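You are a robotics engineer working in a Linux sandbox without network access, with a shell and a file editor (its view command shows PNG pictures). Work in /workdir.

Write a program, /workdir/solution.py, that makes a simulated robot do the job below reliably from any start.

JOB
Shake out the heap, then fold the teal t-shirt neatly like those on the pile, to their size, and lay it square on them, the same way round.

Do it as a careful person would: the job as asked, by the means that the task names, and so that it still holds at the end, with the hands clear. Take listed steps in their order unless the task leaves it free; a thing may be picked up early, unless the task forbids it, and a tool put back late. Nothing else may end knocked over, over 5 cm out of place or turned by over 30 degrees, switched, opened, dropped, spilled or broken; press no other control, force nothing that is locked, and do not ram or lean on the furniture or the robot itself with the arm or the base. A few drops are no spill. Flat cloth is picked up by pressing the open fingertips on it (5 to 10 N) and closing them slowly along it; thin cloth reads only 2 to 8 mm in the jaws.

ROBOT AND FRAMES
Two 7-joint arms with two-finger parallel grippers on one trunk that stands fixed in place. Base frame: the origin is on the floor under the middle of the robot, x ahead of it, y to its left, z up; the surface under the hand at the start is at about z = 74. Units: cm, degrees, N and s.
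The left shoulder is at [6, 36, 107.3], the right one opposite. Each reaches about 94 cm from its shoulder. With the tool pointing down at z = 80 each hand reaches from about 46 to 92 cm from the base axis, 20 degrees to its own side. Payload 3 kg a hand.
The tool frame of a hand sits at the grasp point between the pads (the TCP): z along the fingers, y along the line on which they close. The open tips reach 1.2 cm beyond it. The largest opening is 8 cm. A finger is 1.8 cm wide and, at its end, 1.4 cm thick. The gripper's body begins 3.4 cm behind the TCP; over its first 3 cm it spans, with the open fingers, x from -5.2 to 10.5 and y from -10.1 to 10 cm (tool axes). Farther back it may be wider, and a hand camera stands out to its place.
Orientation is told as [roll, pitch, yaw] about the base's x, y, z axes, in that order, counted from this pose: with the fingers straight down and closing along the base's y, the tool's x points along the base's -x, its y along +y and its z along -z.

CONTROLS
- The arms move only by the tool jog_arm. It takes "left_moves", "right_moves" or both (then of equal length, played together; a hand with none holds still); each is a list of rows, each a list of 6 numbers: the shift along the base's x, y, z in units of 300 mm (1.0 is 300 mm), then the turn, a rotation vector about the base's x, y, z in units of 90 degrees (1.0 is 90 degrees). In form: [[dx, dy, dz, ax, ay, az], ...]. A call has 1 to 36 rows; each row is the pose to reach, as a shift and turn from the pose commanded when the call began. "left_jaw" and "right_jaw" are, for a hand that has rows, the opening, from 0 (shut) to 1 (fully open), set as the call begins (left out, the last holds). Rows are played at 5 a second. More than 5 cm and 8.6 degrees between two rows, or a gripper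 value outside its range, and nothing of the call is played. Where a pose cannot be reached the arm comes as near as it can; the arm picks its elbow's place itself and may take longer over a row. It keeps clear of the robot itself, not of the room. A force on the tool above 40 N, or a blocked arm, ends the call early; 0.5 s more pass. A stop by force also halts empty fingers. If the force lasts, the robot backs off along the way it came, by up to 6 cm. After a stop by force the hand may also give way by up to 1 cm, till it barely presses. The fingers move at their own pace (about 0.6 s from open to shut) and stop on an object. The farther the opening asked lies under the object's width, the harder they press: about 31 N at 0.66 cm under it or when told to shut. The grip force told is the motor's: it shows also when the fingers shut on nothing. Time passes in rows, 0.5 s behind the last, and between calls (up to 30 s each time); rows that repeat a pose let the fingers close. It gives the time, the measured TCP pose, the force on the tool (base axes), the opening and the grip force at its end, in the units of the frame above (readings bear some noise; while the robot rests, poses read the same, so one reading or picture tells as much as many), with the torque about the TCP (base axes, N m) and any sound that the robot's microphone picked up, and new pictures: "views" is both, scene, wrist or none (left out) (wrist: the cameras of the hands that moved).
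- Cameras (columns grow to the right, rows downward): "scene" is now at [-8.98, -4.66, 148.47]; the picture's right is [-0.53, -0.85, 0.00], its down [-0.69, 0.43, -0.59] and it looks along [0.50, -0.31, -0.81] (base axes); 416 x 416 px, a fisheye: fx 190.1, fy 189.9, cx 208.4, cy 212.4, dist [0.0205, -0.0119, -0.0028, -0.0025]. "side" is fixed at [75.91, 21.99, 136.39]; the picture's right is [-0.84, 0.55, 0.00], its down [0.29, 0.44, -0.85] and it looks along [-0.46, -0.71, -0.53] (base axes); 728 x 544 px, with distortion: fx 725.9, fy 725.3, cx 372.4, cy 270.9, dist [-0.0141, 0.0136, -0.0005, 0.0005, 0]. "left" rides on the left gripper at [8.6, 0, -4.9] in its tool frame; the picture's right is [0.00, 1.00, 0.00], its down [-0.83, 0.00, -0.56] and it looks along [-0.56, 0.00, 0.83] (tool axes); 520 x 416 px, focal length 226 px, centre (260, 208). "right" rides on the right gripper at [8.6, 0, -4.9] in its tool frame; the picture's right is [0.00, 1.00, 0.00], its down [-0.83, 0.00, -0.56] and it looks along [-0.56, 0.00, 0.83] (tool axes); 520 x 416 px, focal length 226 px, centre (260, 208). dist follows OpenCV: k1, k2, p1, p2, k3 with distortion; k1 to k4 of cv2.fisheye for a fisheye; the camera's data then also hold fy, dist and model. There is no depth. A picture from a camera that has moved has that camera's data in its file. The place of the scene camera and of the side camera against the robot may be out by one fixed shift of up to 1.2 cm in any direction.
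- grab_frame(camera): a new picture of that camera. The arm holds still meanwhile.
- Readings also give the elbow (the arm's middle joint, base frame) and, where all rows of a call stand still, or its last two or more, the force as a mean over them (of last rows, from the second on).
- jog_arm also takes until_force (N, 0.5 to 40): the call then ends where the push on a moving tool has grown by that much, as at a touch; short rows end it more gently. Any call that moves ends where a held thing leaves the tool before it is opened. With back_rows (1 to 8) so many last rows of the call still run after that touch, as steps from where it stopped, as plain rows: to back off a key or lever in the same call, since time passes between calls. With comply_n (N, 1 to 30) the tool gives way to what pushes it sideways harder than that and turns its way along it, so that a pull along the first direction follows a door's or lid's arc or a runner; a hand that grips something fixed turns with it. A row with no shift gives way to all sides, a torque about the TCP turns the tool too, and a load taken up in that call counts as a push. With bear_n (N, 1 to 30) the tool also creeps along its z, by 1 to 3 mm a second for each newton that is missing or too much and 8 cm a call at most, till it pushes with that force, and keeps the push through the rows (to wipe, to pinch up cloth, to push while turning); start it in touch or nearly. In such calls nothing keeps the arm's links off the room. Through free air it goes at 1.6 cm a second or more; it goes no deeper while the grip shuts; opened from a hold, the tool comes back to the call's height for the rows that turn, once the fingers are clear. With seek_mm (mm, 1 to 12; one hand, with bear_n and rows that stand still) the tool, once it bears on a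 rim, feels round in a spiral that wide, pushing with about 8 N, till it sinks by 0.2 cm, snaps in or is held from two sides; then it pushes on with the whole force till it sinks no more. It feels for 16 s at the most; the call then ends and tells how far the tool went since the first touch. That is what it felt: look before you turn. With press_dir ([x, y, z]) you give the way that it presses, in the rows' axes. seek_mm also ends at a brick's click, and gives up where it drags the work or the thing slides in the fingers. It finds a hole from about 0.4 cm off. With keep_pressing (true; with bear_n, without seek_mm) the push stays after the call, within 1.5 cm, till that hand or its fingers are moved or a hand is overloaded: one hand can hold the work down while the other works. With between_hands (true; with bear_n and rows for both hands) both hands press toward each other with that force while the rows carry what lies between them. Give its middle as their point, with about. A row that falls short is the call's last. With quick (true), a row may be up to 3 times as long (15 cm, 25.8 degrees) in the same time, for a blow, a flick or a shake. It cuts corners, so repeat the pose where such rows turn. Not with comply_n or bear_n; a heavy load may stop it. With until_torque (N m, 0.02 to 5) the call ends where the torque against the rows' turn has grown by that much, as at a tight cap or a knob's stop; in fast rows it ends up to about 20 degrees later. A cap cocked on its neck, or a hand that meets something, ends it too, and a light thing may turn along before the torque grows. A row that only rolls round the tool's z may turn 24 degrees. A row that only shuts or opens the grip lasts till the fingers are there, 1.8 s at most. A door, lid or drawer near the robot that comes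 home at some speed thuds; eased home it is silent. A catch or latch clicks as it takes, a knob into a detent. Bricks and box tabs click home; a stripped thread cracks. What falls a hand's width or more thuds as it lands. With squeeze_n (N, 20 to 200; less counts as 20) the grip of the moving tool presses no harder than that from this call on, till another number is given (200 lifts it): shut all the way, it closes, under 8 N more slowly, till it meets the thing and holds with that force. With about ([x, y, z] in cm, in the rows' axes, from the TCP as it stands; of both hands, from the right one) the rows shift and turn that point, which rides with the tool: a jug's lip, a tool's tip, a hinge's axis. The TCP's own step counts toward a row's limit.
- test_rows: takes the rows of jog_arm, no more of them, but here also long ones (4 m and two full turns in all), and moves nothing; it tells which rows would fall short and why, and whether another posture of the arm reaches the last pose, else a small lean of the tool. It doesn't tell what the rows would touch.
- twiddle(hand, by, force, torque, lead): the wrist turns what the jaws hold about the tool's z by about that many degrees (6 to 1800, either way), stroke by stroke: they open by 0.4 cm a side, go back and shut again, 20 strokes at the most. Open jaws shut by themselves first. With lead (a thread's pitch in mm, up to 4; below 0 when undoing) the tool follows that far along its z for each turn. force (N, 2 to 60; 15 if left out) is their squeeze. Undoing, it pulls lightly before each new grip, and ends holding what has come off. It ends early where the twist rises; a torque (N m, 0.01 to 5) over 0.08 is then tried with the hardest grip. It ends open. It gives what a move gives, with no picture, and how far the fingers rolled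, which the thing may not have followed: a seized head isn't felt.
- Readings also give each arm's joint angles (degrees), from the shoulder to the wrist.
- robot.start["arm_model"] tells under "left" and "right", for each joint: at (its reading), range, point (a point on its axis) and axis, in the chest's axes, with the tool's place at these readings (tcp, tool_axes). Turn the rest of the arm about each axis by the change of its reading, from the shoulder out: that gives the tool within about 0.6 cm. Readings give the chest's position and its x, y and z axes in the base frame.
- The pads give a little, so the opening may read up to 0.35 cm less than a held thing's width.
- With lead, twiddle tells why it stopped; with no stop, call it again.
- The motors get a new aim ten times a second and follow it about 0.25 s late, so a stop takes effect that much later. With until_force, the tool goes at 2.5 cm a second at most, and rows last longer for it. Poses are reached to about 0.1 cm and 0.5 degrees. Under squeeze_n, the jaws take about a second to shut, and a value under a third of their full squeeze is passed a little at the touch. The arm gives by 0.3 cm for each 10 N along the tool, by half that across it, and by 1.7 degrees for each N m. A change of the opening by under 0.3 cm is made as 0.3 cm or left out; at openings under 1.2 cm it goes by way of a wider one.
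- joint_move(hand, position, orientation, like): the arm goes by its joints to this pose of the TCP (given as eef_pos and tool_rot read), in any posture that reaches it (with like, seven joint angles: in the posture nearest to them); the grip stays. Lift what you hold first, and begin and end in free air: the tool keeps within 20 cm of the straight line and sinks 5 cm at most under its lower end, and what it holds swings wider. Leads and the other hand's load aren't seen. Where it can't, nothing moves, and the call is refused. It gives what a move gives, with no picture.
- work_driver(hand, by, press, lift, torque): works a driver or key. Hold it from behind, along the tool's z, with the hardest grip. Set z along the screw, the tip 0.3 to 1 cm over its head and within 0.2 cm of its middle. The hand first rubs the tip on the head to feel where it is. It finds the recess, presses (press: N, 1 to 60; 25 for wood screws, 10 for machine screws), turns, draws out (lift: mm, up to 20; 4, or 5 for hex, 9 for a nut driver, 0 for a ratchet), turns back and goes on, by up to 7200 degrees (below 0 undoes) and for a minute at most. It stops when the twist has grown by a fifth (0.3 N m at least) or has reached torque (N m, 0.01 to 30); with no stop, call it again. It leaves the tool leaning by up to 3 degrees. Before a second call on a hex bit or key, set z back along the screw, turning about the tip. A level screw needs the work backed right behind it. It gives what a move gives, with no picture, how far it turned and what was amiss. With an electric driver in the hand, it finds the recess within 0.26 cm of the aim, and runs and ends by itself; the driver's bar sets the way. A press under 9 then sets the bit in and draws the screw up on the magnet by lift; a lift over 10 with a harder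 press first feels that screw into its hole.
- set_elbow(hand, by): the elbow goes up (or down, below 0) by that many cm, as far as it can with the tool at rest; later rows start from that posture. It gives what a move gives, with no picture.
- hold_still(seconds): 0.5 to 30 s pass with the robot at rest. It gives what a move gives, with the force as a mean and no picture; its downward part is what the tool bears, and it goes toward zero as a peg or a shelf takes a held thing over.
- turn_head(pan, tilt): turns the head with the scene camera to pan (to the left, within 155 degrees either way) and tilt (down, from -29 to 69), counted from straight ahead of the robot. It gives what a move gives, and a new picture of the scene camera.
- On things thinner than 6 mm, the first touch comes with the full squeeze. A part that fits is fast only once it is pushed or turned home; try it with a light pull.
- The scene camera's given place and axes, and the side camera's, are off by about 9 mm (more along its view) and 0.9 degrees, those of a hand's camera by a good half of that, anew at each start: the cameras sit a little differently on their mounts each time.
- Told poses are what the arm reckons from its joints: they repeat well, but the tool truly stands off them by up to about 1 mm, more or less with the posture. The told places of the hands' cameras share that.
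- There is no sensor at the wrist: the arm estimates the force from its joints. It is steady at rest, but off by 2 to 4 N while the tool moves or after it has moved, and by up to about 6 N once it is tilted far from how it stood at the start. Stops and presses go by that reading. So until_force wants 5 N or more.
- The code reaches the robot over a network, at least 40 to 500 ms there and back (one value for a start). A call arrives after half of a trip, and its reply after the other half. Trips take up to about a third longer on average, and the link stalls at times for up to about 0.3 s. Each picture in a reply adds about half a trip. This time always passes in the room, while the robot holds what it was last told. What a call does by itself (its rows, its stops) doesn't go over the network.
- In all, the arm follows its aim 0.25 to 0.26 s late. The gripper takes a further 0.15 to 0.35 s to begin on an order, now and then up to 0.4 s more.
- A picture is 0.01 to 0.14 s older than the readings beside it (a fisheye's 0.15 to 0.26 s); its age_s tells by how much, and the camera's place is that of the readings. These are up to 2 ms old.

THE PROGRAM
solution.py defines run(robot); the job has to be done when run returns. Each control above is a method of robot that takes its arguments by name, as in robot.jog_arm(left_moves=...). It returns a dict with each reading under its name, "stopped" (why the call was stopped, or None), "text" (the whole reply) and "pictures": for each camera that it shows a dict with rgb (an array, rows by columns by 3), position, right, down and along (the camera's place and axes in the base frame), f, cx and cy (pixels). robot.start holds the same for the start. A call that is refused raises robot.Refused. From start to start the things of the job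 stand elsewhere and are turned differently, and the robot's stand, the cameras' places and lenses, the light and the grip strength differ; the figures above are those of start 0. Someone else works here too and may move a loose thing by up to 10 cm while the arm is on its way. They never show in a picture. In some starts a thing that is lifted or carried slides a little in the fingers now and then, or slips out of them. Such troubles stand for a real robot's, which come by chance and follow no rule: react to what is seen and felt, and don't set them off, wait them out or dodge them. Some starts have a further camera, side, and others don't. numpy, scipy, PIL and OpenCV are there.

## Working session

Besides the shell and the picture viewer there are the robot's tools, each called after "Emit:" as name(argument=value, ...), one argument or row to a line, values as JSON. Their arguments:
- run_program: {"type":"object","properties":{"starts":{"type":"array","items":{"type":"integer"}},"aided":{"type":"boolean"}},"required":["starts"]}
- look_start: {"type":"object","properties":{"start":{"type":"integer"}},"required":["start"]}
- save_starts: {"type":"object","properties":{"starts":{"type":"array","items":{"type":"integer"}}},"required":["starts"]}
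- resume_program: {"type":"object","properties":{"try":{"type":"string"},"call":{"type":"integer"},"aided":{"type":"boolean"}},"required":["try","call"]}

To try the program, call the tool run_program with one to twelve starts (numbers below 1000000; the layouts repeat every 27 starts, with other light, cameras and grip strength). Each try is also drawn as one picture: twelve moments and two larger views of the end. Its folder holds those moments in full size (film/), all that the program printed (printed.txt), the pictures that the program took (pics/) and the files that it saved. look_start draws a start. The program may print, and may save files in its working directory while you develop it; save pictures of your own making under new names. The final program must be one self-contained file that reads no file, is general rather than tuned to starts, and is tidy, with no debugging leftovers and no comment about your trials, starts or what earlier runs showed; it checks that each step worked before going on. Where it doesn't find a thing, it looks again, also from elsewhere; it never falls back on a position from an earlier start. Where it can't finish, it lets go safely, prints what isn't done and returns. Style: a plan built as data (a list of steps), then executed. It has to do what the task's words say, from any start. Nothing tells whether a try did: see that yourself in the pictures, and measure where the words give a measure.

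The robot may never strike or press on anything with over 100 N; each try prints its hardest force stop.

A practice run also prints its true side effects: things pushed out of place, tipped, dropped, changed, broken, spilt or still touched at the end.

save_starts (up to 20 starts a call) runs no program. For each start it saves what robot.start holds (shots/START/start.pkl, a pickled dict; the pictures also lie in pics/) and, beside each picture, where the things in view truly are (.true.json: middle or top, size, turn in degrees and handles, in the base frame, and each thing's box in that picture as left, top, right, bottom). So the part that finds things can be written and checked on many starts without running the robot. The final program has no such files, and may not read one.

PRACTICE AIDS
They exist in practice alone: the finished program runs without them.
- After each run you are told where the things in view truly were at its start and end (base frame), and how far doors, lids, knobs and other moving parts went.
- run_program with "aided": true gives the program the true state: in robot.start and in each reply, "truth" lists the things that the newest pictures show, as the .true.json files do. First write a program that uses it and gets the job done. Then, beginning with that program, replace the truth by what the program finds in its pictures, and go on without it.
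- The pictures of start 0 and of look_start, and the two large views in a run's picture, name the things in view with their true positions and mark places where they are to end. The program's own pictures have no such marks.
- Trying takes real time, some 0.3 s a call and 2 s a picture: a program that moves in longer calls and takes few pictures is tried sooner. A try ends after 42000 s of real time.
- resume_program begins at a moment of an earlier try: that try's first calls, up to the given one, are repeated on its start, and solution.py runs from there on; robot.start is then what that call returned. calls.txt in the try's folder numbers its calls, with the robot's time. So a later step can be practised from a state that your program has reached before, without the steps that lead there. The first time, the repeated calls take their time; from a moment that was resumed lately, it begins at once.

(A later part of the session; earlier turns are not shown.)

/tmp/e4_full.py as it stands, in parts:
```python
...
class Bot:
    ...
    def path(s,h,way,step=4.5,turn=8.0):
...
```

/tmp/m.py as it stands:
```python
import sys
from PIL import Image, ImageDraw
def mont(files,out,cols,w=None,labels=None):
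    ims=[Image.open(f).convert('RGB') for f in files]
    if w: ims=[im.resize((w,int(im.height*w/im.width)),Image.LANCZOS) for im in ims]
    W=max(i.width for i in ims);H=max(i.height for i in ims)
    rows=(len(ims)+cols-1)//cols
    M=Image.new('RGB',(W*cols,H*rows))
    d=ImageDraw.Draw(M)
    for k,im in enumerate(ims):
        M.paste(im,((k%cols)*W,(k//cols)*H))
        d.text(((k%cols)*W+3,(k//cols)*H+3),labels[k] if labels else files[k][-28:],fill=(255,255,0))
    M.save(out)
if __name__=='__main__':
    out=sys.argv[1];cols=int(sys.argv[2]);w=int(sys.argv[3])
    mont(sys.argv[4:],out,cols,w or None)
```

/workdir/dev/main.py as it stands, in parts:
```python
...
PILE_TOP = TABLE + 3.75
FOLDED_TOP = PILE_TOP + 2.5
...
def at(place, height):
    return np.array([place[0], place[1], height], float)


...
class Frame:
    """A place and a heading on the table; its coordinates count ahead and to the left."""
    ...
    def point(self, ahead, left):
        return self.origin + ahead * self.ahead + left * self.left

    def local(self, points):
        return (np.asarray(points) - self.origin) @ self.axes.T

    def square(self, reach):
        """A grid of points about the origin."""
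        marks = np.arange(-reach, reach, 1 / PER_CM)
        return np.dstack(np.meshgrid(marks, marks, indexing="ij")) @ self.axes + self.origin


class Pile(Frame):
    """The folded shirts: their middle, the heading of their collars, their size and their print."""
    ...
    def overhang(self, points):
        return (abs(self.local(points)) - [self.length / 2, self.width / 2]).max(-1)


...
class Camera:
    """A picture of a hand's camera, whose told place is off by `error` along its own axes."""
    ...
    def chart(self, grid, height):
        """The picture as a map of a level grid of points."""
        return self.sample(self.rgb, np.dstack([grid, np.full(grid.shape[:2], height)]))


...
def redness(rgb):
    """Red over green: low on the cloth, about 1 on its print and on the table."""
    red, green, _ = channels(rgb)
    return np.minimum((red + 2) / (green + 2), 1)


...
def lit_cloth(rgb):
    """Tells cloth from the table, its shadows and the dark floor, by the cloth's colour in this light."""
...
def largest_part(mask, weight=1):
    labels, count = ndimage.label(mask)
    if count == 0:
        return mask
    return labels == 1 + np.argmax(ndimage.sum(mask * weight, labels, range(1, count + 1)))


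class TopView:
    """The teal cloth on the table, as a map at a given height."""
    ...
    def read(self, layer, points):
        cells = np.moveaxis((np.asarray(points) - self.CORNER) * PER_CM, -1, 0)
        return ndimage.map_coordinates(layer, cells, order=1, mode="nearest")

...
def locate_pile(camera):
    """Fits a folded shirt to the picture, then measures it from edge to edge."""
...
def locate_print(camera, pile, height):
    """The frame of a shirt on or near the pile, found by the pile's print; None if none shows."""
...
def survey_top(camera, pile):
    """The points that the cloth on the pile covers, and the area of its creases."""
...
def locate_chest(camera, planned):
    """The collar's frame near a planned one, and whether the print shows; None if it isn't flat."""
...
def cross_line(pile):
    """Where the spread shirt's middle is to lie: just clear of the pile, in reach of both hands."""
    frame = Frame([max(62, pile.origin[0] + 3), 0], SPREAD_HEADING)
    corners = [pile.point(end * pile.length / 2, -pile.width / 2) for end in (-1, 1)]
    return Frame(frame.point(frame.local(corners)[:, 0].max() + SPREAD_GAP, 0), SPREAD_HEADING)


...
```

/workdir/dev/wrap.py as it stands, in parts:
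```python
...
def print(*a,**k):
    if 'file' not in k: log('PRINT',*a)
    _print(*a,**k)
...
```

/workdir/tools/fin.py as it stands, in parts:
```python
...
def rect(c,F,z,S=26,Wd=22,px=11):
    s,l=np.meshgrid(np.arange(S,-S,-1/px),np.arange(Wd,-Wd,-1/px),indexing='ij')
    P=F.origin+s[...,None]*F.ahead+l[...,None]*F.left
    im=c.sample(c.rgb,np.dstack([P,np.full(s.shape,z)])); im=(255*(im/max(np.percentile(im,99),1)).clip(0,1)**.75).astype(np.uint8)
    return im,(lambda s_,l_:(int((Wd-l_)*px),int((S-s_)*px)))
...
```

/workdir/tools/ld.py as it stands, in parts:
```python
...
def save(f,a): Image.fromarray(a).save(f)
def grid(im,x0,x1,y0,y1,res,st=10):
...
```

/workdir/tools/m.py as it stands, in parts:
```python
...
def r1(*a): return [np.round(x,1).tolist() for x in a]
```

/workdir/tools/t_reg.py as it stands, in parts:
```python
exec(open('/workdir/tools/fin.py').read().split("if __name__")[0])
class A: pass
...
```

Emit:
run_program(
  starts=[1000,1001,1002,1003,1004,1005,1006,1007,1008,1009,1010,1011],
)

```text
start 1000: the program ran to its end; ended at 171 s after 49 calls; force stops 0; side effects: none; picture: runs/036_start1000/film.png
truly, at the start (base frame, cm): teal t-shirt middle [58.0, -39.7, 78.4], its own corners (two of the hem, then the upper outer ends) [[48.6, -40.5, 74.4], [59.1, -37.9, 74.2], [50.0, -52.3, 75.2], [51.1, -33.8, 74.1]], the middle of its top edge [68.9, -42.9, 74.5], 12% lying open; folded teal t-shirt middle [43.2, -10.6, 76.9], turned -89.0 degrees; folded teal t-shirt middle [44.9, -10.1, 74.9], turned -91.0 degrees; purple patch plug middle [56.5, 31.4, 74.6], turned 90.0 degrees
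truly, at the end (base frame, cm): teal t-shirt middle [43.0, -10.7, 79.1], its own corners (two of the hem, then the upper outer ends) [[56.0, -8.9, 78.1], [53.6, -16.0, 78.4], [49.4, -5.3, 78.9], [50.0, -15.2, 78.0]], the middle of its top edge [60.5, -10.9, 78.1], 28% lying open; folded teal t-shirt middle [43.2, -10.6, 76.9], turned -89.0 degrees; folded teal t-shirt middle [44.9, -10.1, 74.9], turned -91.0 degrees
The shirt lies folded on the pile.

start 1001: the program ran to its end; ended at 156 s after 49 calls; force stops 0; side effects: none; picture: runs/036_start1001/film.png
truly, at the start (base frame, cm): teal t-shirt middle [58.0, -39.7, 78.4], its own corners (two of the hem, then the upper outer ends) [[48.6, -40.5, 74.4], [59.1, -37.9, 74.2], [50.0, -52.3, 75.2], [51.1, -33.8, 74.1]], the middle of its top edge [68.9, -42.9, 74.5], 12% lying open; folded teal t-shirt middle [47.5, -12.5, 76.9], turned -89.0 degrees; folded teal t-shirt middle [49.2, -12.0, 74.9], turned -92.0 degrees
truly, at the end (base frame, cm): teal t-shirt middle [45.2, -13.0, 79.0], its own corners (two of the hem, then the upper outer ends) [[58.3, -8.3, 78.7], [55.9, -15.9, 78.4], [53.4, -8.0, 78.8], [49.3, -17.9, 78.0]], the middle of its top edge [64.0, -12.3, 78.1], 30% lying open; folded teal t-shirt middle [47.5, -12.5, 76.9], turned -89.0 degrees; folded teal t-shirt middle [49.2, -12.0, 74.9], turned -92.0 degrees
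The shirt lies folded on the pile.

start 1002: the program ran to its end; ended at 158 s after 49 calls; force stops 0; side effects: none; picture: runs/036_start1002/film.png
truly, at the start (base frame, cm): teal t-shirt middle [58.0, -39.7, 78.4], its own corners (two of the hem, then the upper outer ends) [[48.6, -40.5, 74.4], [59.1, -37.9, 74.2], [50.0, -52.3, 75.2], [51.1, -33.8, 74.1]], the middle of its top edge [68.9, -42.9, 74.5], 12% lying open; folded teal t-shirt middle [55.4, -7.1, 76.9], turned -95.0 degrees; folded teal t-shirt middle [57.1, -7.4, 74.9], turned -97.0 degrees
truly, at the end (base frame, cm): teal t-shirt middle [53.2, -7.1, 79.1], its own corners (two of the hem, then the upper outer ends) [[66.4, -5.0, 78.1], [65.0, -11.7, 78.4], [62.9, -3.5, 79.0], [55.9, -13.6, 78.0]], the middle of its top edge [71.0, -7.3, 78.1], 28% lying open; folded teal t-shirt middle [55.6, -7.0, 76.9], turned -96.0 degrees; folded teal t-shirt middle [57.2, -7.3, 74.9], turned -98.0 degrees
The shirt lies folded on the pile.

start 1003: the program ran to its end; ended at 170 s after 49 calls; force stops 0; side effects: none; picture: runs/036_start1003/film.png
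truly, at the start (base frame, cm): teal t-shirt middle [58.0, -39.7, 78.4], its own corners (two of the hem, then the upper outer ends) [[48.6, -40.5, 74.4], [59.1, -37.9, 74.2], [50.0, -52.3, 75.2], [51.1, -33.8, 74.1]], the middle of its top edge [68.9, -42.9, 74.5], 12% lying open; folded teal t-shirt middle [48.2, -10.5, 76.9], turned -100.0 degrees; folded teal t-shirt middle [49.7, -10.3, 74.9], turned -103.0 degrees
truly, at the end (base frame, cm): teal t-shirt middle [46.2, -10.3, 79.1], its own corners (two of the hem, then the upper outer ends) [[58.7, -10.4, 78.2], [56.5, -17.4, 78.5], [54.7, -6.7, 78.9], [50.9, -17.9, 78.0]], the middle of its top edge [64.3, -12.9, 78.1], 29% lying open; folded teal t-shirt middle [48.2, -10.5, 76.9], turned -100.0 degrees; folded teal t-shirt middle [49.7, -10.3, 74.9], turned -103.0 degrees
The shirt lies folded on the pile.

start 1004: the program ran to its end; ended at 160 s after 49 calls; force stops 0; side effects: none; picture: runs/036_start1004/film.png
truly, at the start (base frame, cm): teal t-shirt middle [58.0, -39.7, 78.4], its own corners (two of the hem, then the upper outer ends) [[48.6, -40.5, 74.4], [59.1, -37.9, 74.2], [50.0, -52.3, 75.2], [51.1, -33.8, 74.1]], the middle of its top edge [68.9, -42.9, 74.5], 12% lying open; folded teal t-shirt middle [48.9, -7.8, 76.9], turned -88.0 degrees; folded teal t-shirt middle [50.5, -7.1, 74.9], turned -90.0 degrees
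truly, at the end (base frame, cm): teal t-shirt middle [47.6, -7.0, 79.1], its own corners (two of the hem, then the upper outer ends) [[59.4, -5.4, 78.1], [59.7, -11.1, 78.4], [55.2, -0.9, 79.6], [52.9, -11.5, 78.0]], the middle of its top edge [66.0, -6.8, 78.1], 29% lying open; folded teal t-shirt middle [49.0, -7.7, 76.9], turned -88.0 degrees; folded teal t-shirt middle [50.6, -7.1, 74.9], turned -90.0 degrees
The shirt lies folded on the pile.

start 1005: the program ran to its end; ended at 157 s after 49 calls; force stops 0; side effects: none; picture: runs/036_start1005/film.png
truly, at the start (base frame, cm): teal t-shirt middle [58.0, -39.7, 78.4], its own corners (two of the hem, then the upper outer ends) [[48.6, -40.5, 74.4], [59.1, -37.9, 74.2], [50.0, -52.3, 75.2], [51.1, -33.8, 74.1]], the middle of its top edge [68.9, -42.9, 74.5], 12% lying open; folded teal t-shirt middle [52.6, -7.5, 76.9], turned -88.0 degrees; folded teal t-shirt middle [54.3, -6.9, 74.9], turned -91.0 degrees
truly, at the end (base frame, cm): teal t-shirt middle [52.1, -7.7, 79.0], its own corners (two of the hem, then the upper outer ends) [[66.9, -3.9, 78.0], [63.3, -11.4, 78.5], [59.0, -2.9, 78.9], [57.6, -13.1, 78.0]], the middle of its top edge [69.1, -7.8, 78.1], 28% lying open; folded teal t-shirt middle [52.7, -7.2, 76.9], turned -90.0 degrees; folded teal t-shirt middle [54.4, -6.8, 74.9], turned -92.0 degrees
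The shirt lies folded on the pile.

start 1006: the program ran to its end; ended at 170 s after 49 calls; force stops 0; side effects: none; picture: runs/036_start1006/film.png
truly, at the start (base frame, cm): teal t-shirt middle [58.0, -39.7, 78.4], its own corners (two of the hem, then the upper outer ends) [[48.6, -40.5, 74.4], [59.1, -37.9, 74.2], [50.0, -52.3, 75.2], [51.1, -33.8, 74.1]], the middle of its top edge [68.9, -42.9, 74.5], 12% lying open; folded teal t-shirt middle [55.7, -12.6, 76.9], turned -82.0 degrees; folded teal t-shirt middle [57.1, -11.2, 74.9], turned -85.0 degrees
truly, at the end (base frame, cm): teal t-shirt middle [54.3, -12.7, 79.1], its own corners (two of the hem, then the upper outer ends) [[66.8, -8.9, 78.1], [67.3, -14.6, 78.2], [60.4, -5.8, 78.9], [60.2, -18.0, 78.0]], the middle of its top edge [72.2, -10.5, 78.1], 29% lying open; folded teal t-shirt middle [55.7, -12.6, 76.9], turned -82.0 degrees; folded teal t-shirt middle [57.1, -11.2, 74.9], turned -85.0 degrees
The shirt lies folded on the pile.

start 1007: the program ran to its end; ended at 705 s after 221 calls; force stops 1, the hardest at 82 N; side effects: none; picture: runs/036_start1007/film.png
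truly, at the start (base frame, cm): teal t-shirt middle [58.0, -39.7, 78.4], its own corners (two of the hem, then the upper outer ends) [[48.6, -40.5, 74.4], [59.1, -37.9, 74.2], [50.0, -52.3, 75.2], [51.1, -33.8, 74.1]], the middle of its top edge [68.9, -42.9, 74.5], 12% lying open; folded teal t-shirt middle [54.0, -9.4, 76.9], turned -84.0 degrees; folded teal t-shirt middle [55.5, -8.2, 74.9], turned -87.0 degrees
truly, at the end (base frame, cm): teal t-shirt middle [51.9, -9.9, 79.1], its own corners (two of the hem, then the upper outer ends) [[65.2, -6.2, 78.1], [64.2, -13.1, 78.3], [58.3, -5.9, 79.4], [58.5, -13.9, 78.0]], the middle of its top edge [69.7, -7.9, 78.1], 30% lying open; folded teal t-shirt middle [54.4, -9.0, 76.9], turned -87.0 degrees; folded teal t-shirt middle [55.7, -8.2, 74.9], turned -88.0 degrees
Trying to check that it lies neatly: the shirt is creased.
Trying to shake it out: no shoulder lies flat.
Trying to check that it lies neatly: the shirt is creased.
Trying to shake it out: no shoulder lies flat.
Trying to fold its hem under: the arm was stopped (stopped in row 12 (left hand): the force on the tool passed its limit at 82 N (the readings are from after the stop); the commanded pose is now the measured one).
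Trying to shake it out: no shoulder lies flat.
The shirt lies folded on the pile.

start 1008: the program ran to its end; ended at 161 s after 49 calls; force stops 0; side effects: none; picture: runs/036_start1008/film.png
truly, at the start (base frame, cm): teal t-shirt middle [58.0, -39.7, 78.4], its own corners (two of the hem, then the upper outer ends) [[48.6, -40.5, 74.4], [59.1, -37.9, 74.2], [50.0, -52.3, 75.2], [51.1, -33.8, 74.1]], the middle of its top edge [68.9, -42.9, 74.5], 12% lying open; folded teal t-shirt middle [45.4, -12.9, 76.9], turned -89.0 degrees; folded teal t-shirt middle [47.1, -12.3, 74.9], turned -91.0 degrees
truly, at the end (base frame, cm): teal t-shirt middle [44.0, -13.2, 79.1], its own corners (two of the hem, then the upper outer ends) [[56.2, -9.2, 78.1], [53.0, -14.7, 79.4], [51.5, -9.7, 79.8], [48.5, -18.1, 78.0]], the middle of its top edge [62.3, -12.7, 78.1], 29% lying open; folded teal t-shirt middle [45.5, -12.9, 76.9], turned -89.0 degrees; folded teal t-shirt middle [47.1, -12.3, 74.9], turned -91.0 degrees
The shirt lies folded on the pile.

start 1009: the program ran to its end; ended at 147 s after 49 calls; force stops 0; side effects: none; picture: runs/036_start1009/film.png
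truly, at the start (base frame, cm): teal t-shirt middle [58.0, -39.7, 78.4], its own corners (two of the hem, then the upper outer ends) [[48.6, -40.5, 74.4], [59.1, -37.9, 74.2], [50.0, -52.3, 75.2], [51.1, -33.8, 74.1]], the middle of its top edge [68.9, -42.9, 74.5], 12% lying open; folded teal t-shirt middle [56.2, -10.0, 76.9], turned -91.0 degrees; folded teal t-shirt middle [57.9, -9.8, 74.9], turned -94.0 degrees
truly, at the end (base frame, cm): teal t-shirt middle [54.2, -9.9, 79.1], its own corners (two of the hem, then the upper outer ends) [[67.1, -9.1, 78.1], [66.4, -15.7, 79.4], [61.6, -5.2, 78.9], [58.3, -16.1, 78.0]], the middle of its top edge [72.2, -10.0, 78.1], 28% lying open; folded teal t-shirt middle [56.3, -9.8, 76.9], turned -93.0 degrees; folded teal t-shirt middle [58.0, -9.8, 74.9], turned -95.0 degrees
The shirt lies folded on the pile.

start 1010: the program ran to its end; ended at 153 s after 49 calls; force stops 0; side effects: none; picture: runs/036_start1010/film.png
truly, at the start (base frame, cm): teal t-shirt middle [58.0, -39.7, 78.4], its own corners (two of the hem, then the upper outer ends) [[48.6, -40.5, 74.4], [59.1, -37.9, 74.2], [50.0, -52.3, 75.2], [51.1, -33.8, 74.1]], the middle of its top edge [68.9, -42.9, 74.5], 12% lying open; folded teal t-shirt middle [47.9, -11.8, 76.9], turned -94.0 degrees; folded teal t-shirt middle [49.6, -12.0, 74.9], turned -96.0 degrees
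truly, at the end (base frame, cm): teal t-shirt middle [46.5, -11.9, 79.0], its own corners (two of the hem, then the upper outer ends) [[61.8, -10.2, 78.1], [58.2, -16.7, 78.0], [53.0, -6.7, 78.9], [49.8, -18.1, 78.0]], the middle of its top edge [64.1, -13.1, 78.1], 28% lying open; folded teal t-shirt middle [47.9, -11.8, 76.9], turned -94.0 degrees; folded teal t-shirt middle [49.6, -12.0, 74.9], turned -96.0 degrees
The shirt lies folded on the pile.

start 1011: the program ran to its end; ended at 153 s after 49 calls; force stops 0; side effects: none; picture: runs/036_start1011/film.png
truly, at the start (base frame, cm): teal t-shirt middle [58.0, -39.7, 78.4], its own corners (two of the hem, then the upper outer ends) [[48.6, -40.5, 74.4], [59.1, -37.9, 74.2], [50.0, -52.3, 75.2], [51.1, -33.8, 74.1]], the middle of its top edge [68.9, -42.9, 74.5], 12% lying open; folded teal t-shirt middle [52.9, -11.3, 76.9], turned -87.0 degrees; folded teal t-shirt middle [54.5, -10.6, 74.9], turned -90.0 degrees
truly, at the end (base frame, cm): teal t-shirt middle [50.6, -11.5, 79.1], its own corners (two of the hem, then the upper outer ends) [[63.3, -9.1, 78.1], [64.0, -16.4, 79.5], [58.0, -6.3, 78.9], [54.2, -17.3, 78.0]], the middle of its top edge [68.2, -10.0, 78.1], 29% lying open; folded teal t-shirt middle [52.9, -11.3, 76.9], turned -87.0 degrees; folded teal t-shirt middle [54.5, -10.6, 74.9], turned -90.0 degrees
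The shirt lies folded on the pile.
```

```bash
cd /workdir; cmp solution.py dev/main.py && echo same; ls runs | grep 036; ls runs/036_start1000 runs/036_start1000/film; ls runs/036_start1000/pics | tr '\n' ' '; echo; head -60 runs/036_start1000/calls.txt | cut -c1-160; cat runs/036_start1000/printed.txt | cut -c1-300; cat tools/m.py; sed -n 11,40p tools/fin.py
```

```text
same
036_start1000
036_start1001
036_start1002
036_start1003
036_start1004
036_start1005
036_start1006
036_start1007
036_start1008
036_start1009
036_start1010
036_start1011
runs/036_start1000:
calls.txt
film
film.png
pics
printed.txt
solution.py

runs/036_start1000/film:
00_0s.png
01_11s.png
02_24s.png
03_40s.png
04_52s.png
05_66s.png
06_84s.png
07_100s.png
08_117s.png
09_137s.png
10_154s.png
11_171s.png
000_left.json 000_left.png 000_right.json 000_right.png 000_scene.json 000_scene.png 000_side.json 000_side.png 001_left.json 001_left.png 001_right.json 001_right.png 004_right.json 004_right.png 005_right.json 005_right.png 008_right.json 008_right.png 016_left.json 016_left.png 016_right.json 016_right.png 017_left.json 017_left.png 019_left.json 019_left.png 026_right.json 026_right.png 038_left.json 038_left.png 038_right.json 038_right.png 047_left.json 047_left.png 047_right.json 047_right.png 052_left.json 052_left.png 052_right.json 052_right.png 057_left.json 057_left.png 057_right.json 057_right.png 071_right.json 071_right.png 
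1 2.4 s jog_arm
2 5.6 s jog_arm
3 8.1 s jog_arm
4 11.4 s jog_arm
5 13.9 s jog_arm
6 16.8 s jog_arm
7 19.9 s jog_arm
8 23.6 s jog_arm
9 26.1 s jog_arm
10 32.0 s jog_arm
11 35.9 s jog_arm
12 39.8 s jog_arm
13 42.0 s jog_arm
14 44.6 s jog_arm
15 46.9 s jog_arm
16 52.1 s jog_arm
17 55.6 s jog_arm
18 59.7 s jog_arm
19 63.0 s jog_arm
20 65.5 s jog_arm
21 71.4 s jog_arm
22 77.1 s jog_arm
23 78.6 s jog_arm
24 84.0 s jog_arm
25 88.2 s jog_arm
26 92.0 s jog_arm
27 94.5 s jog_arm
28 100.4 s jog_arm
29 104.2 s jog_arm
30 108.2 s jog_arm
31 112.9 s jog_arm
32 116.5 s jog_arm
33 119.2 s jog_arm
34 122.5 s jog_arm
35 128.9 s jog_arm
36 133.6 s jog_arm
37 137.4 s jog_arm
38 142.4 s jog_arm
39 146.5 s jog_arm
40 149.0 s jog_arm
41 151.5 s jog_arm
42 154.2 s jog_arm
43 156.9 s jog_arm
44 159.6 s jog_arm
45 162.1 s jog_arm
46 164.6 s jog_arm
47 167.2 s jog_arm
48 168.4 s jog_arm
49 171.0 s jog_arm
The shirt lies folded on the pile.
import re,json,sys,glob
from PIL import Image
exec(open('/workdir/dev/main.py').read())
def cam(f):
    p=json.load(open(f+'.json')); p['rgb']=np.array(Image.open(f+'.png').convert('RGB')); return Camera(p)
def logof(run,k): return open(f'/workdir/runs/{run}_start{k}/log.txt').read()
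def calls(run,k,tag): return [int(m.group(1)) for m in re.finditer(r'^#(\d+) '+re.escape(tag),logof(run,k),re.M)]
def pic(run,k,n,c='right'): return cam(f'/workdir/runs/{run}_start{k}/p{n:03d}_{c}')
def ptruth(run,k,i=0):
    m=re.findall(r'P \[([-\d.]+), ([-\d.]+), [\d.]+\] ([-\d.]+)',logof(run,k))[i]; return Frame(np.array(m[:2],float),float(m[2])+90)
def vis(t): return Pile(t.point(-.75,.25),t.heading,27.5,35.2)
def truth_after(run,k,n):
    L=logof(run,k); m=re.search(r'T (\[\[.*?\]\]) neck (\[.*?\])',L[L.index(f'#{n} '):]); return np.array(eval(m[1])),np.array(eval(m[2]))
def r1(*a): return [np.round(x,1).tolist() for x in a]
def final(run,k,tag='look_down<lay_on_pile',z=80,n=None):
    n=n or calls(run,k,tag)[-1]; c=camE(run,k,n); t=ptruth(run,k,-1); im,xy=rect(c,t,z); im=im.copy()
    cv2.rectangle(im,xy(18.6,14.3),xy(-18.6,-14.3),(255,255,0),1)
    v=TopView(c,z); m=largest_part(v.mask); o=t.local(v.grid[m])
    w=[(o[abs(o[:,0]-s)<.3,1].min(),o[abs(o[:,0]-s)<.3,1].max()) for s in(-15,-8,0,7,12)]
    cs,neck=truth_after(run,k,n); T=re.search(r'top ([\d.]+) corners (\[.*\])',logof(run,k)[logof(run,k).index(f'#{n} '):])
    print(k,'s %.1f..%.1f'%(o[:,0].min(),o[:,0].max()),'l %.1f..%.1f'%(o[:,1].min(),o[:,1].max()),'edges',' '.join('%.1f/%.1f'%x for x in w),'| neck',*r1(t.local(neck[:2])),'own',*r1(t.local(cs[:,:2])),'top',T[1],'corners',*r1(t.local(np.array(eval(T[2]))[:,:2])))
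    cv2.putText(im,f'{k}',(5,18),0,.6,(255,255,0),2); return im
if __name__=='__main__':
    run,out=sys.argv[1:3]; ims=[]
    for k in sys.argv[3:]:
        try: ims.append(final(run,int(k)))
        except Exception as x: print(k,'x',repr(x))
    while len(ims)%4 and len(ims)>4: ims.append(ims[0]*0)
    Image.fromarray(np.vstack([np.hstack(ims[i:i+4]) for i in range(0,len(ims),4)])).save(out)
```

View /workdir/runs/036_start1007/film.png

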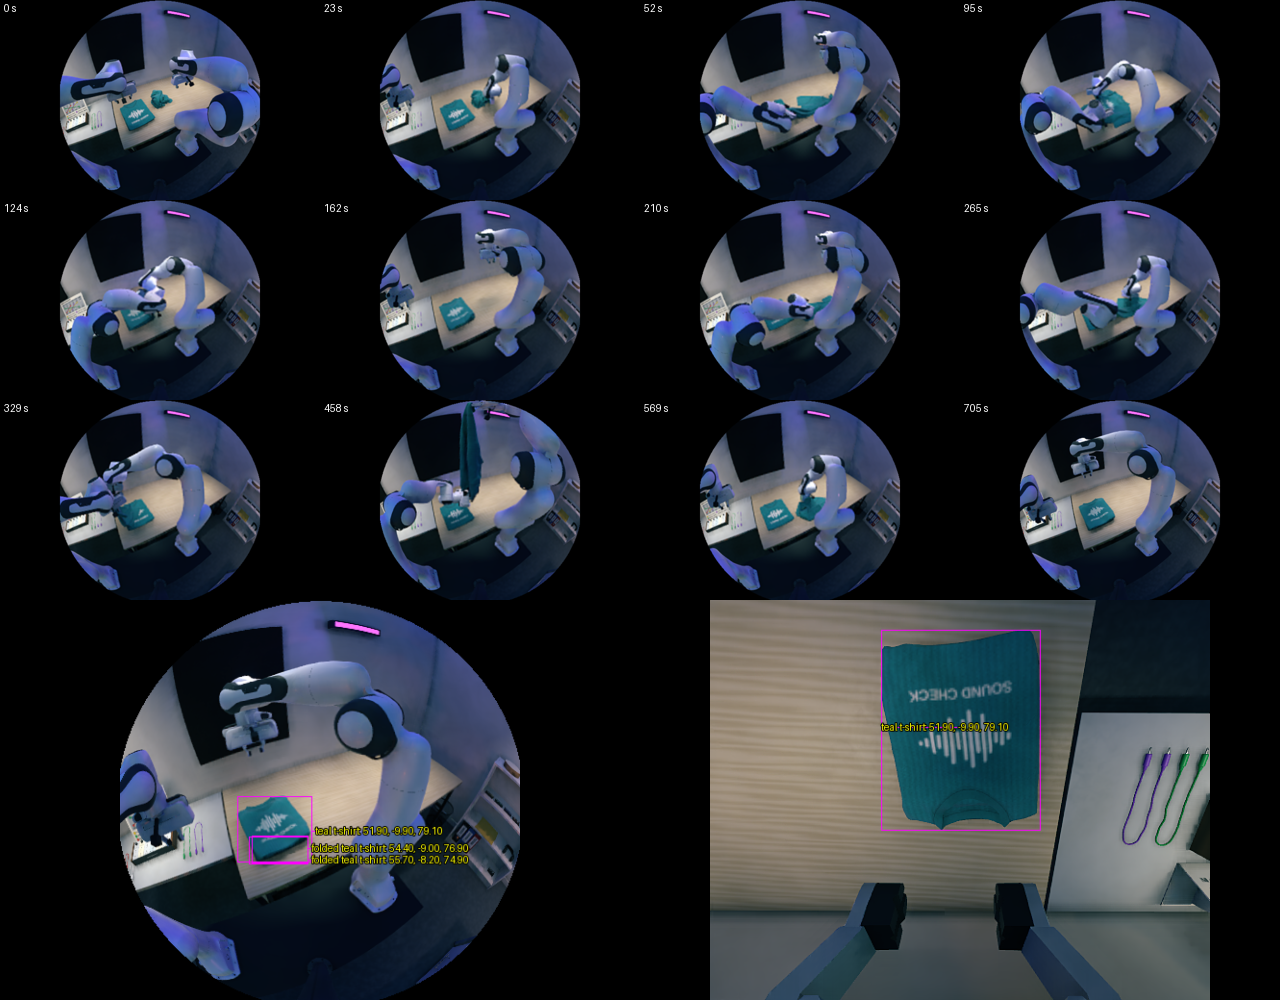

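```bash
cd /workdir; cat > tools/plain.py <<'E'
# helpers for plain (unaided) runs: the program's own pictures, measured in the true pile frame
exec(open('/workdir/tools/fin.py').read().split("if __name__")[0])
import os
TRUE=json.load(open('/workdir/tools/true_ends.json'))
def files(run,k,c='right'): return sorted(f[:-4] for f in glob.glob(f'/workdir/runs/{run}_start{k}/pics/*_{c}.png'))
def load(f,e=(0,0,0)):
    p=json.load(open(f+'.json')); p['rgb']=np.array(Image.open(f+'.png').convert('RGB')); return Camera(p,np.array(e,float))
def calibrate(run,k):
    cs=[load(f) for f in files(run,k)[2:4]]; P=[locate_pile(c) for c in cs]
    e=np.linalg.solve(np.eye(2)-Frame((0,0),170).axes.T,P[0].origin-P[1].origin)
    h,w,l=np.mean([(p.heading,p.width,p.length) for p in P],0)
    return Pile(P[0].origin-e,h,w,l,redness(cs[0].chart(Frame(P[0].origin,h).square(11),PILE_TOP))),cs[0].axes@at(e,0)
def endview(run,k,f=None):
    pile,e=calibrate(run,k); c=load(f or files(run,k)[-1],e); T=TRUE[str(k)]; t=Frame(T['pile'][:2],T['pile'][2]+90)
    im,xy=rect(c,t,80); im=im.copy(); cv2.rectangle(im,xy(18.6,14.3),xy(-18.6,-14.3),(255,255,0),1)
    v=TopView(c,80); o=t.local(v.grid[largest_part(v.mask)]); cl,cr=survey_top(c,pile); s=locate_print(c,pile,FOLDED_TOP)
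    w=[(o[abs(o[:,0]-a)<.3,1].min(),o[abs(o[:,0]-a)<.3,1].max()) for a in(-14,0,11)]
    print(k,'along %.1f..%.1f'%(o[:,0].min(),o[:,0].max()),'across %.1f..%.1f'%(o[:,1].min(),o[:,1].max()),'edges',' '.join('%.1f/%.1f'%x for x in w),
          '| neck',*r1(t.local(T['neck'])),'turn %.0f'%(s.heading-t.heading) if s else None,'| over %.1f crease %.1f'%(pile.overhang(cl).max(),cr))
    cv2.putText(im,f'{k}'+(' '+f[-9:-6] if f else ''),(5,18),0,.6,(255,255,0),2); return im
def sheet(ims,out,cols=4):
    while len(ims)%cols and len(ims)>cols: ims.append(ims[0]*0)
    Image.fromarray(np.vstack([np.hstack(ims[i:i+cols]) for i in range(0,len(ims),cols)])).save(out)
if __name__=='__main__':
    sheet([endview(sys.argv[1],int(k)) for k in sys.argv[3:]],sys.argv[2])
E
python - <<'E'
import json
T={1000:((43.2,-10.6,-89),(60.5,-10.9)),1001:((47.5,-12.5,-89),(64.0,-12.3)),1002:((55.6,-7.0,-96),(71.0,-7.3)),1003:((48.2,-10.5,-100),(64.3,-12.9)),
1004:((49.0,-7.7,-88),(66.0,-6.8)),1005:((52.7,-7.2,-90),(69.1,-7.8)),1006:((55.7,-12.6,-82),(72.2,-10.5)),1007:((54.4,-9.0,-87),(69.7,-7.9)),
1008:((45.5,-12.9,-89),(62.3,-12.7)),1009:((56.3,-9.8,-93),(72.2,-10.0)),1010:((47.9,-11.8,-94),(64.1,-13.1)),1011:((52.9,-11.3,-87),(68.2,-10.0))}
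json.dump({k:dict(pile=p,neck=n) for k,(p,n) in T.items()},open('/workdir/tools/true_ends.json','w'))
E
python tools/plain.py 036 /tmp/n20.png $(seq 1000 1011)
```

```text
1000 along -17.2..17.7 across -14.1..13.9 edges -13.2/13.3 -13.7/13.9 -14.1/13.7 | neck [17.3, -0.6] turn -1 | over 0.6 crease 1.7
1001 along -19.6..18.1 across -15.6..14.4 edges -15.3/14.0 -15.3/14.3 -14.9/14.1 | neck [16.5, -0.1] turn 2 | over 1.2 crease 0.0
1002 along -19.5..16.9 across -14.4..13.8 edges -14.1/12.9 -14.1/13.3 -14.2/13.8 | neck [15.3, 1.3] turn 6 | over 1.4 crease 0.6
1003 along -19.0..17.5 across -14.2..13.8 edges -13.6/13.3 -13.7/13.7 -14.1/13.6 | neck [16.3, 0.4] turn 1 | over 1.0 crease 0.4
1004 along -17.6..17.8 across -13.5..14.6 edges -12.3/14.2 -12.6/14.2 -13.5/13.3 | neck [17.0, 0.3] turn -0 | over 0.8 crease 0.2
1005 along -17.2..17.8 across -14.6..13.5 edges -14.1/13.2 -14.3/13.4 -14.6/13.4 | neck [16.4, -0.6] turn 0 | over 0.9 crease 3.3
1006 along -17.4..17.4 across -14.2..13.8 edges -12.8/13.7 -13.3/13.5 -14.1/13.2 | neck [16.6, -0.2] turn -1 | over 0.4 crease 0.4
1007 along -19.9..16.8 across -15.9..14.2 edges -15.3/12.8 -15.3/13.8 -14.9/14.2 | neck [15.3, 0.3] turn 1 | over 1.3 crease 1.6
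1008 along -18.1..18.1 across -15.0..14.6 edges -14.6/14.4 -14.6/14.4 -14.3/13.7 | neck [16.8, -0.1] turn 1 | over 1.2 crease 0.0
1009 along -18.4..17.1 across -14.4..13.4 edges -14.0/12.8 -14.0/13.3 -13.9/13.4 | neck [15.9, 0.6] turn 2 | over 0.4 crease 0.0
1010 along -17.3..17.2 across -14.2..13.7 edges -13.4/13.1 -13.7/13.3 -14.0/12.9 | neck [16.3, -0.2] turn -0 | over 0.3 crease 0.1
1011 along -18.9..16.3 across -14.4..13.6 edges -14.0/13.1 -14.2/13.6 -14.1/13.3 | neck [15.3, 0.5] turn 2 | over 1.2 crease 1.8
```

View /tmp/n20.png

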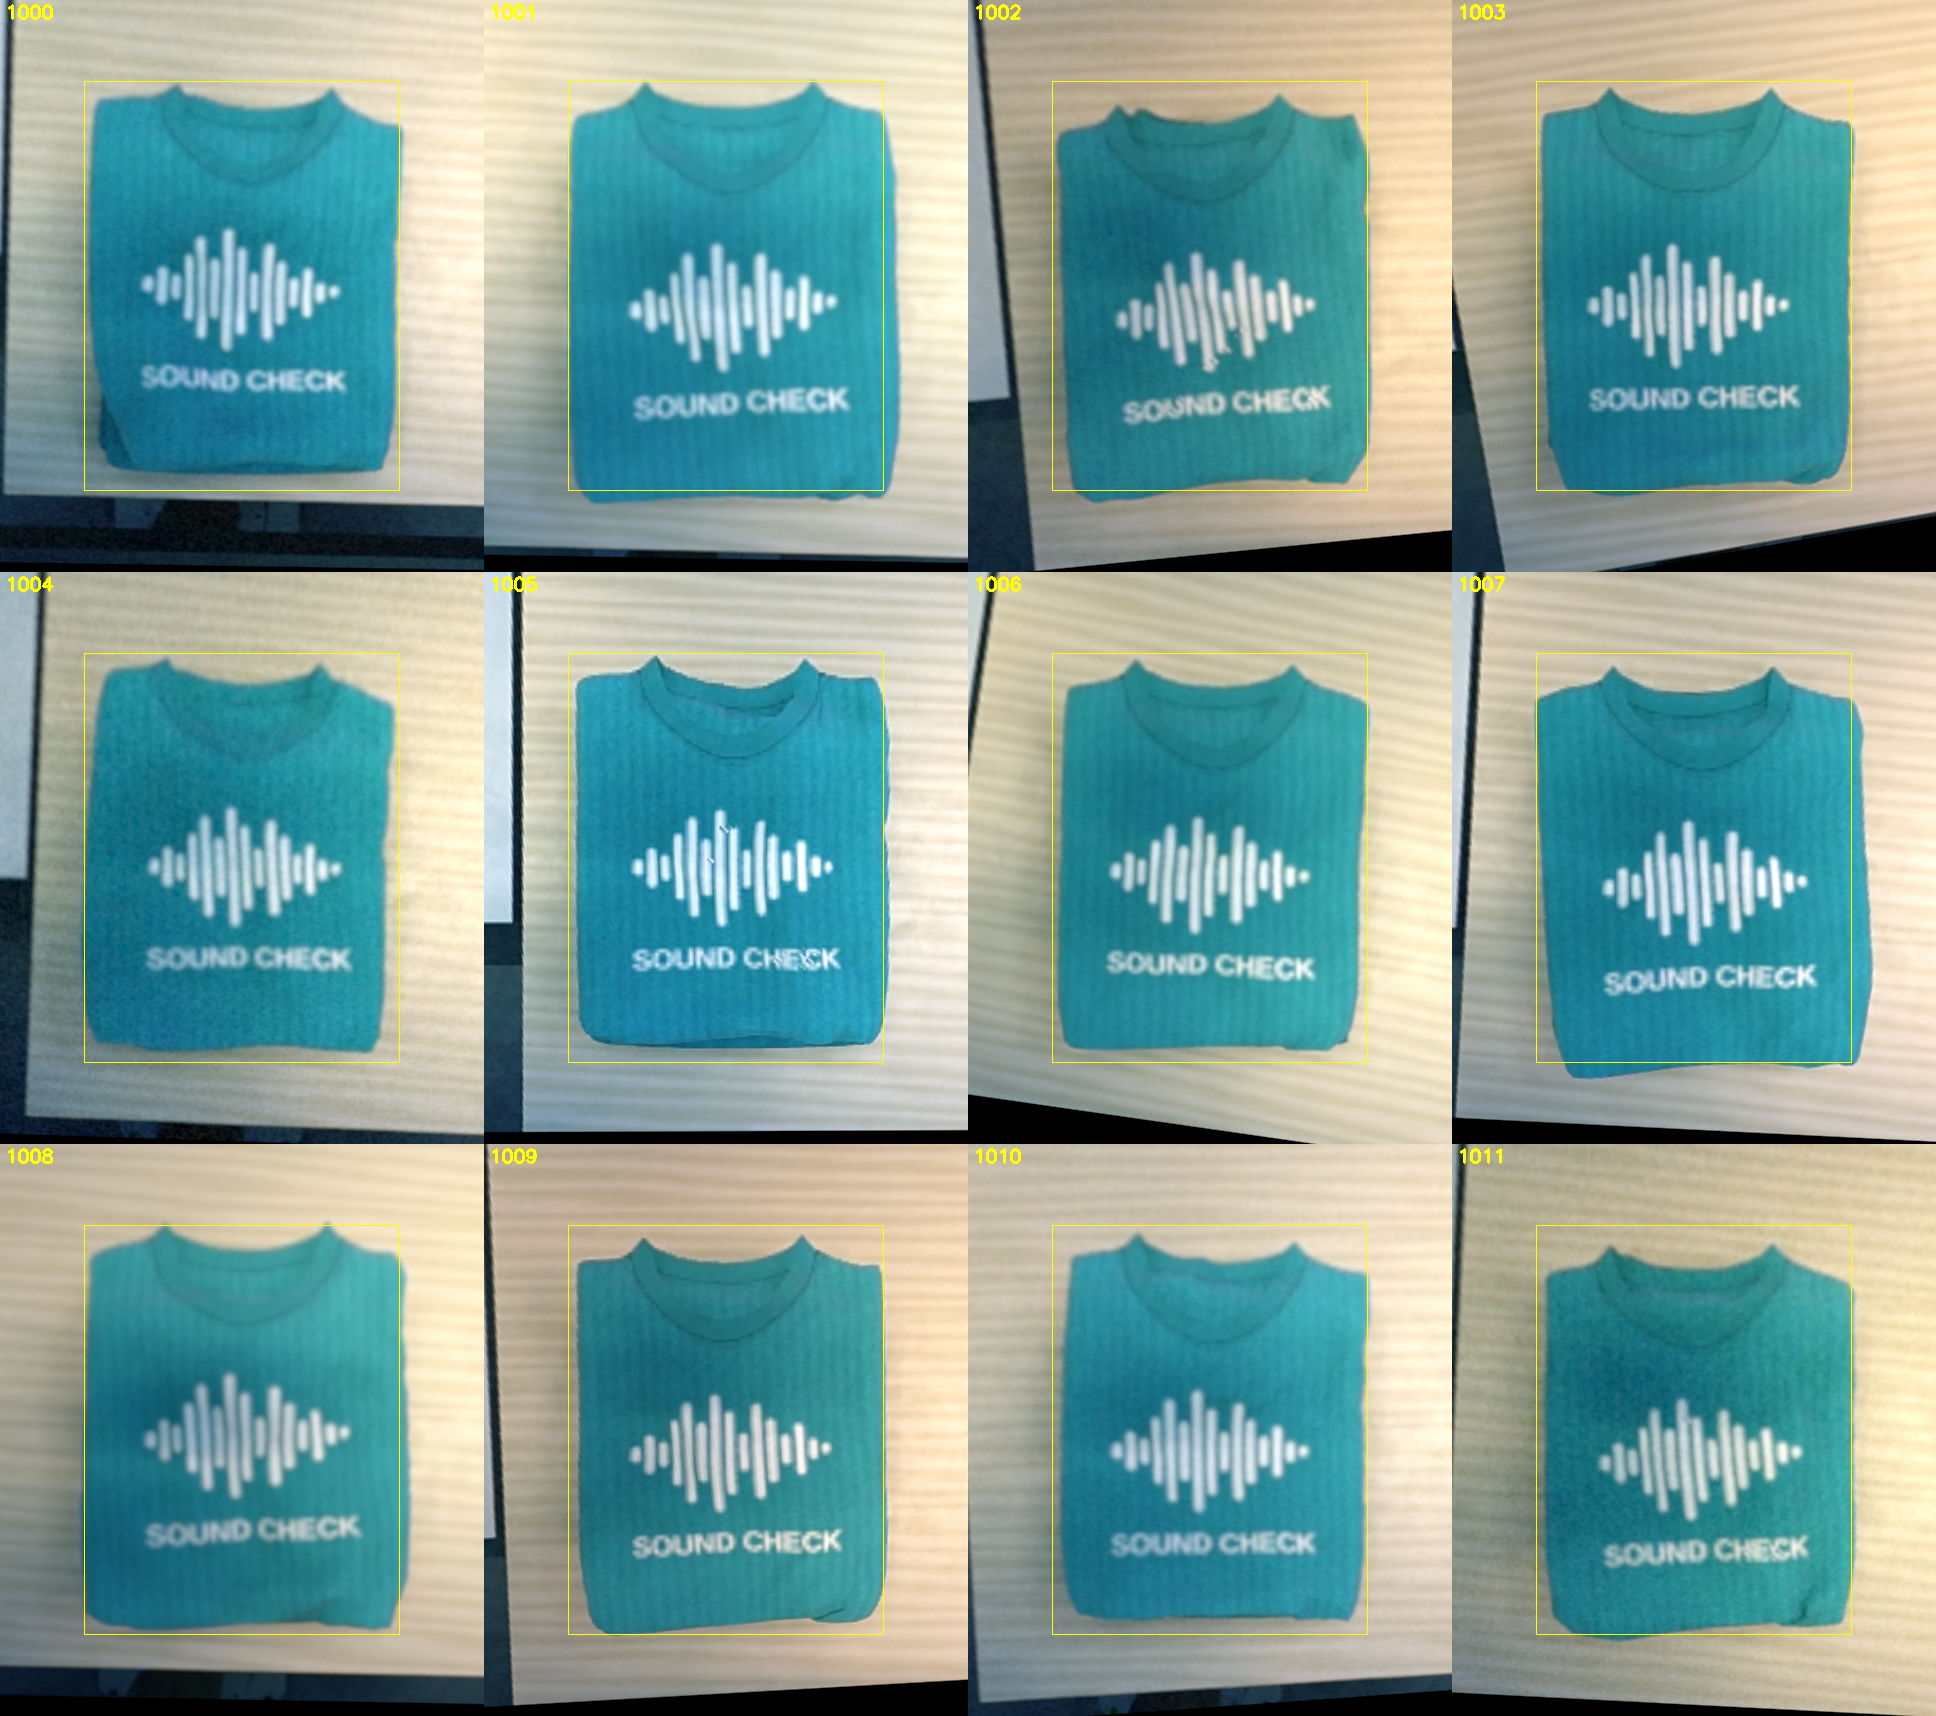

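```bash
cd /workdir; cat > /tmp/a.py <<'E'
exec(open('/workdir/tools/plain.py').read().split("if __name__=='__main__':\n    sheet")[0])
pile,e=calibrate('036',1007)
for f in files('036',1007):
    c=load(f); L=os.path.exists(f.replace('right','left')+'.png')
    print(f[-9:-6],np.round(c.position),'L' if L else '',end=' | ')
E
python /tmp/a.py; echo; ls runs/036_start1007/pics | grep left.png | tr '\n' ' '; echo; grep -v jog_arm runs/036_start1007/calls.txt; sed -n '160,180p' runs/036_start1007/calls.txt | tr '\n' ';'; ls runs/036_start1007/film
```

```text
000 [ 26. -48. 114.] L | 001 [ 45. -52. 131.] L | 003 [ 50. -10. 127.]  | 005 [ 58. -10. 127.]  | 008 [ 47. -50. 129.]  | 015 [ 41. -34. 158.] L | 025 [ 41. -66. 129.]  | 036 [ 44. -56. 131.] L | 045 [ 53. -37. 127.] L | 051 [ 55. -21. 133.] L | 056 [ 49. -11. 117.] L | 070 [ 49. -11. 125.]  | 073 [ 47. -50. 129.]  | 075 [ 43. -78. 137.]  | 076 [ 41. -40. 141.]  | 082 [ 41. -34. 158.] L | 091 [ 41. -66. 129.]  | 092 [ 47. -58. 133.]  | 097 [ 47. -50. 129.]  | 103 [ 41. -34. 158.] L | 112 [ 41. -66. 129.]  | 121 [ 44. -56. 131.] L | 128 [ 53. -37. 127.] L | 133 [ 55. -21. 133.] L | 137 [ 49. -12. 117.] L | 149 [ 49. -11. 125.]  | 153 [ 47. -50. 129.]  | 154 [ 43. -78. 137.]  | 155 [ 41. -40. 141.]  | 161 [ 41. -34. 158.] L | 169 [ 41. -66. 129.]  | 170 [ 47. -58. 133.]  | 174 [ 47. -50. 129.]  | 180 [ 41. -34. 158.] L | 188 [ 41. -66. 129.]  | 196 [ 44. -56. 131.] L | 202 [ 47. -50. 129.]  | 208 [ 41. -34. 158.] L | 216 [ 41. -66. 129.]  | 217 [ 47. -58. 133.]  | 221 [ 47. -50. 129.]  | 227 [ 41. -34. 158.] L | 234 [ 41. -66. 129.]  | 242 [ 44. -56. 131.] L | 249 [ 53. -37. 127.] L | 253 [ 55. -21. 133.] L | 257 [ 49. -12. 117.] L | 268 [ 49. -11. 125.]  | 
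000_left.png 001_left.png 015_left.png 017_left.png 018_left.png 036_left.png 045_left.png 051_left.png 056_left.png 082_left.png 084_left.png 085_left.png 103_left.png 104_left.png 106_left.png 121_left.png 128_left.png 133_left.png 137_left.png 161_left.png 162_left.png 163_left.png 180_left.png 181_left.png 182_left.png 196_left.png 208_left.png 209_left.png 210_left.png 227_left.png 228_left.png 229_left.png 242_left.png 249_left.png 253_left.png 257_left.png 
50 156.3 s joint_move
51 159.4 s joint_move
68 207.8 s joint_move
115 364.7 s joint_move
116 367.8 s joint_move
133 421.4 s joint_move
158 505.4 s joint_move
160 509.6 s joint_move
175 554.7 s joint_move
160 509.6 s joint_move;161 511.3 s jog_arm;162 514.0 s jog_arm;163 517.4 s jog_arm;164 519.7 s jog_arm;165 522.8 s jog_arm;166 526.5 s jog_arm;167 529.1 s jog_arm;168 531.0 s jog_arm;169 533.4 s jog_arm;170 539.1 s jog_arm;171 543.9 s jog_arm;172 547.1 s jog_arm;173 551.0 s jog_arm;174 552.6 s jog_arm;175 554.7 s joint_move;176 556.6 s jog_arm;177 560.5 s jog_arm;178 562.9 s jog_arm;179 565.6 s jog_arm;180 569.0 s jog_arm;00_0s.png
01_23s.png
02_52s.png
03_95s.png
04_124s.png
05_162s.png
06_210s.png
07_265s.png
08_329s.png
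09_458s.png
10_569s.png
11_705s.png
```

```bash
cd /workdir; cat > /tmp/a.py <<'E'
exec(open('/workdir/tools/plain.py').read().split("if __name__=='__main__':\n    sheet")[0])
pile,e=calibrate('036',1007); D='/workdir/runs/036_start1007/pics/'
ims=[endview('036',1007,D+f'{n}_right') for n in ('070','149','268')]
def crease(c):
    grid=pile.square(26); rgb=c.chart(grid,FOLDED_TOP-.5); teal=lit_cloth(rgb); cloth=largest_part(ndimage.binary_fill_holes(teal)); plain=ndimage.binary_erosion(cloth&teal,iterations=7)
    shade=np.log(cv2.GaussianBlur(rgb[...,1].astype(np.float32),(0,0),1.2)+5); cr=cv2.morphologyEx(shade,cv2.MORPH_BLACKHAT,np.ones((9,9)))>.12
    im=np.clip(rgb*2.0,0,255).astype(np.uint8); im[cr&plain]=(255,0,0); return cv2.resize(im[::-1,::-1][:,16:-16].copy(),ims[0].shape[1::-1],interpolation=cv2.INTER_NEAREST)
ims+=[crease(load(D+f'{n}_right',e)) for n in ('070','149','268')]
sheet(ims,'/tmp/n21.png',3)
G=Frame([58,-46],0); ms=[]
for n in ('025','036','121','188','196','202','242','249'):
    c=load(D+n+'_right',e); im,xy=rect(c,G,74.5,38,54,4.4); im=im.copy(); cv2.putText(im,n,(5,18),0,.6,(255,255,0),2); ms.append(im)
    if n in('036','121','196','242'):
        line=cross_line(pile); r=locate_chest(c,Frame(line.point(pile.length+1,0),line.heading)); print(n,r and (r[0].origin.round(1),round(r[0].heading,1),r[1]))
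sheet(ms,'/tmp/n22.png')
E
python /tmp/a.py; sed -n '146,161p' runs/036_start1007/calls.txt | tr '\n' ';'
```

```text
1007 along -20.4..17.5 across -15.7..13.9 edges -15.6/12.8 -14.5/13.5 -14.4/13.7 | neck [15.3, 0.3] turn 4 | over 1.3 crease 5.7
1007 along -18.5..17.3 across -15.5..14.5 edges -15.3/13.0 -14.3/13.3 -13.9/14.5 | neck [15.3, 0.3] turn 4 | over 0.5 crease 12.1
1007 along -19.9..16.8 across -15.9..14.2 edges -15.3/12.8 -15.3/13.8 -14.9/14.2 | neck [15.3, 0.3] turn 1 | over 1.3 crease 1.6
036 (array([ 55.6, -69.8]), np.float64(-92.9), True)
121 (array([ 56. , -69.5]), np.float64(-92.8), True)
196 (array([ 59.2, -67. ]), np.float64(-90.0), True)
242 (array([ 57. , -69.1]), np.float64(-90.0), True)
146 463.4 s jog_arm;147 466.8 s jog_arm;148 470.6 s jog_arm;149 473.5 s jog_arm;150 475.8 s jog_arm;151 479.1 s jog_arm;152 485.3 s jog_arm;153 488.2 s jog_arm;154 493.4 s jog_arm;155 497.4 s jog_arm;156 500.6 s jog_arm;157 502.5 s jog_arm;158 505.4 s joint_move;159 507.3 s jog_arm;160 509.6 s joint_move;161 511.3 s jog_arm;
```

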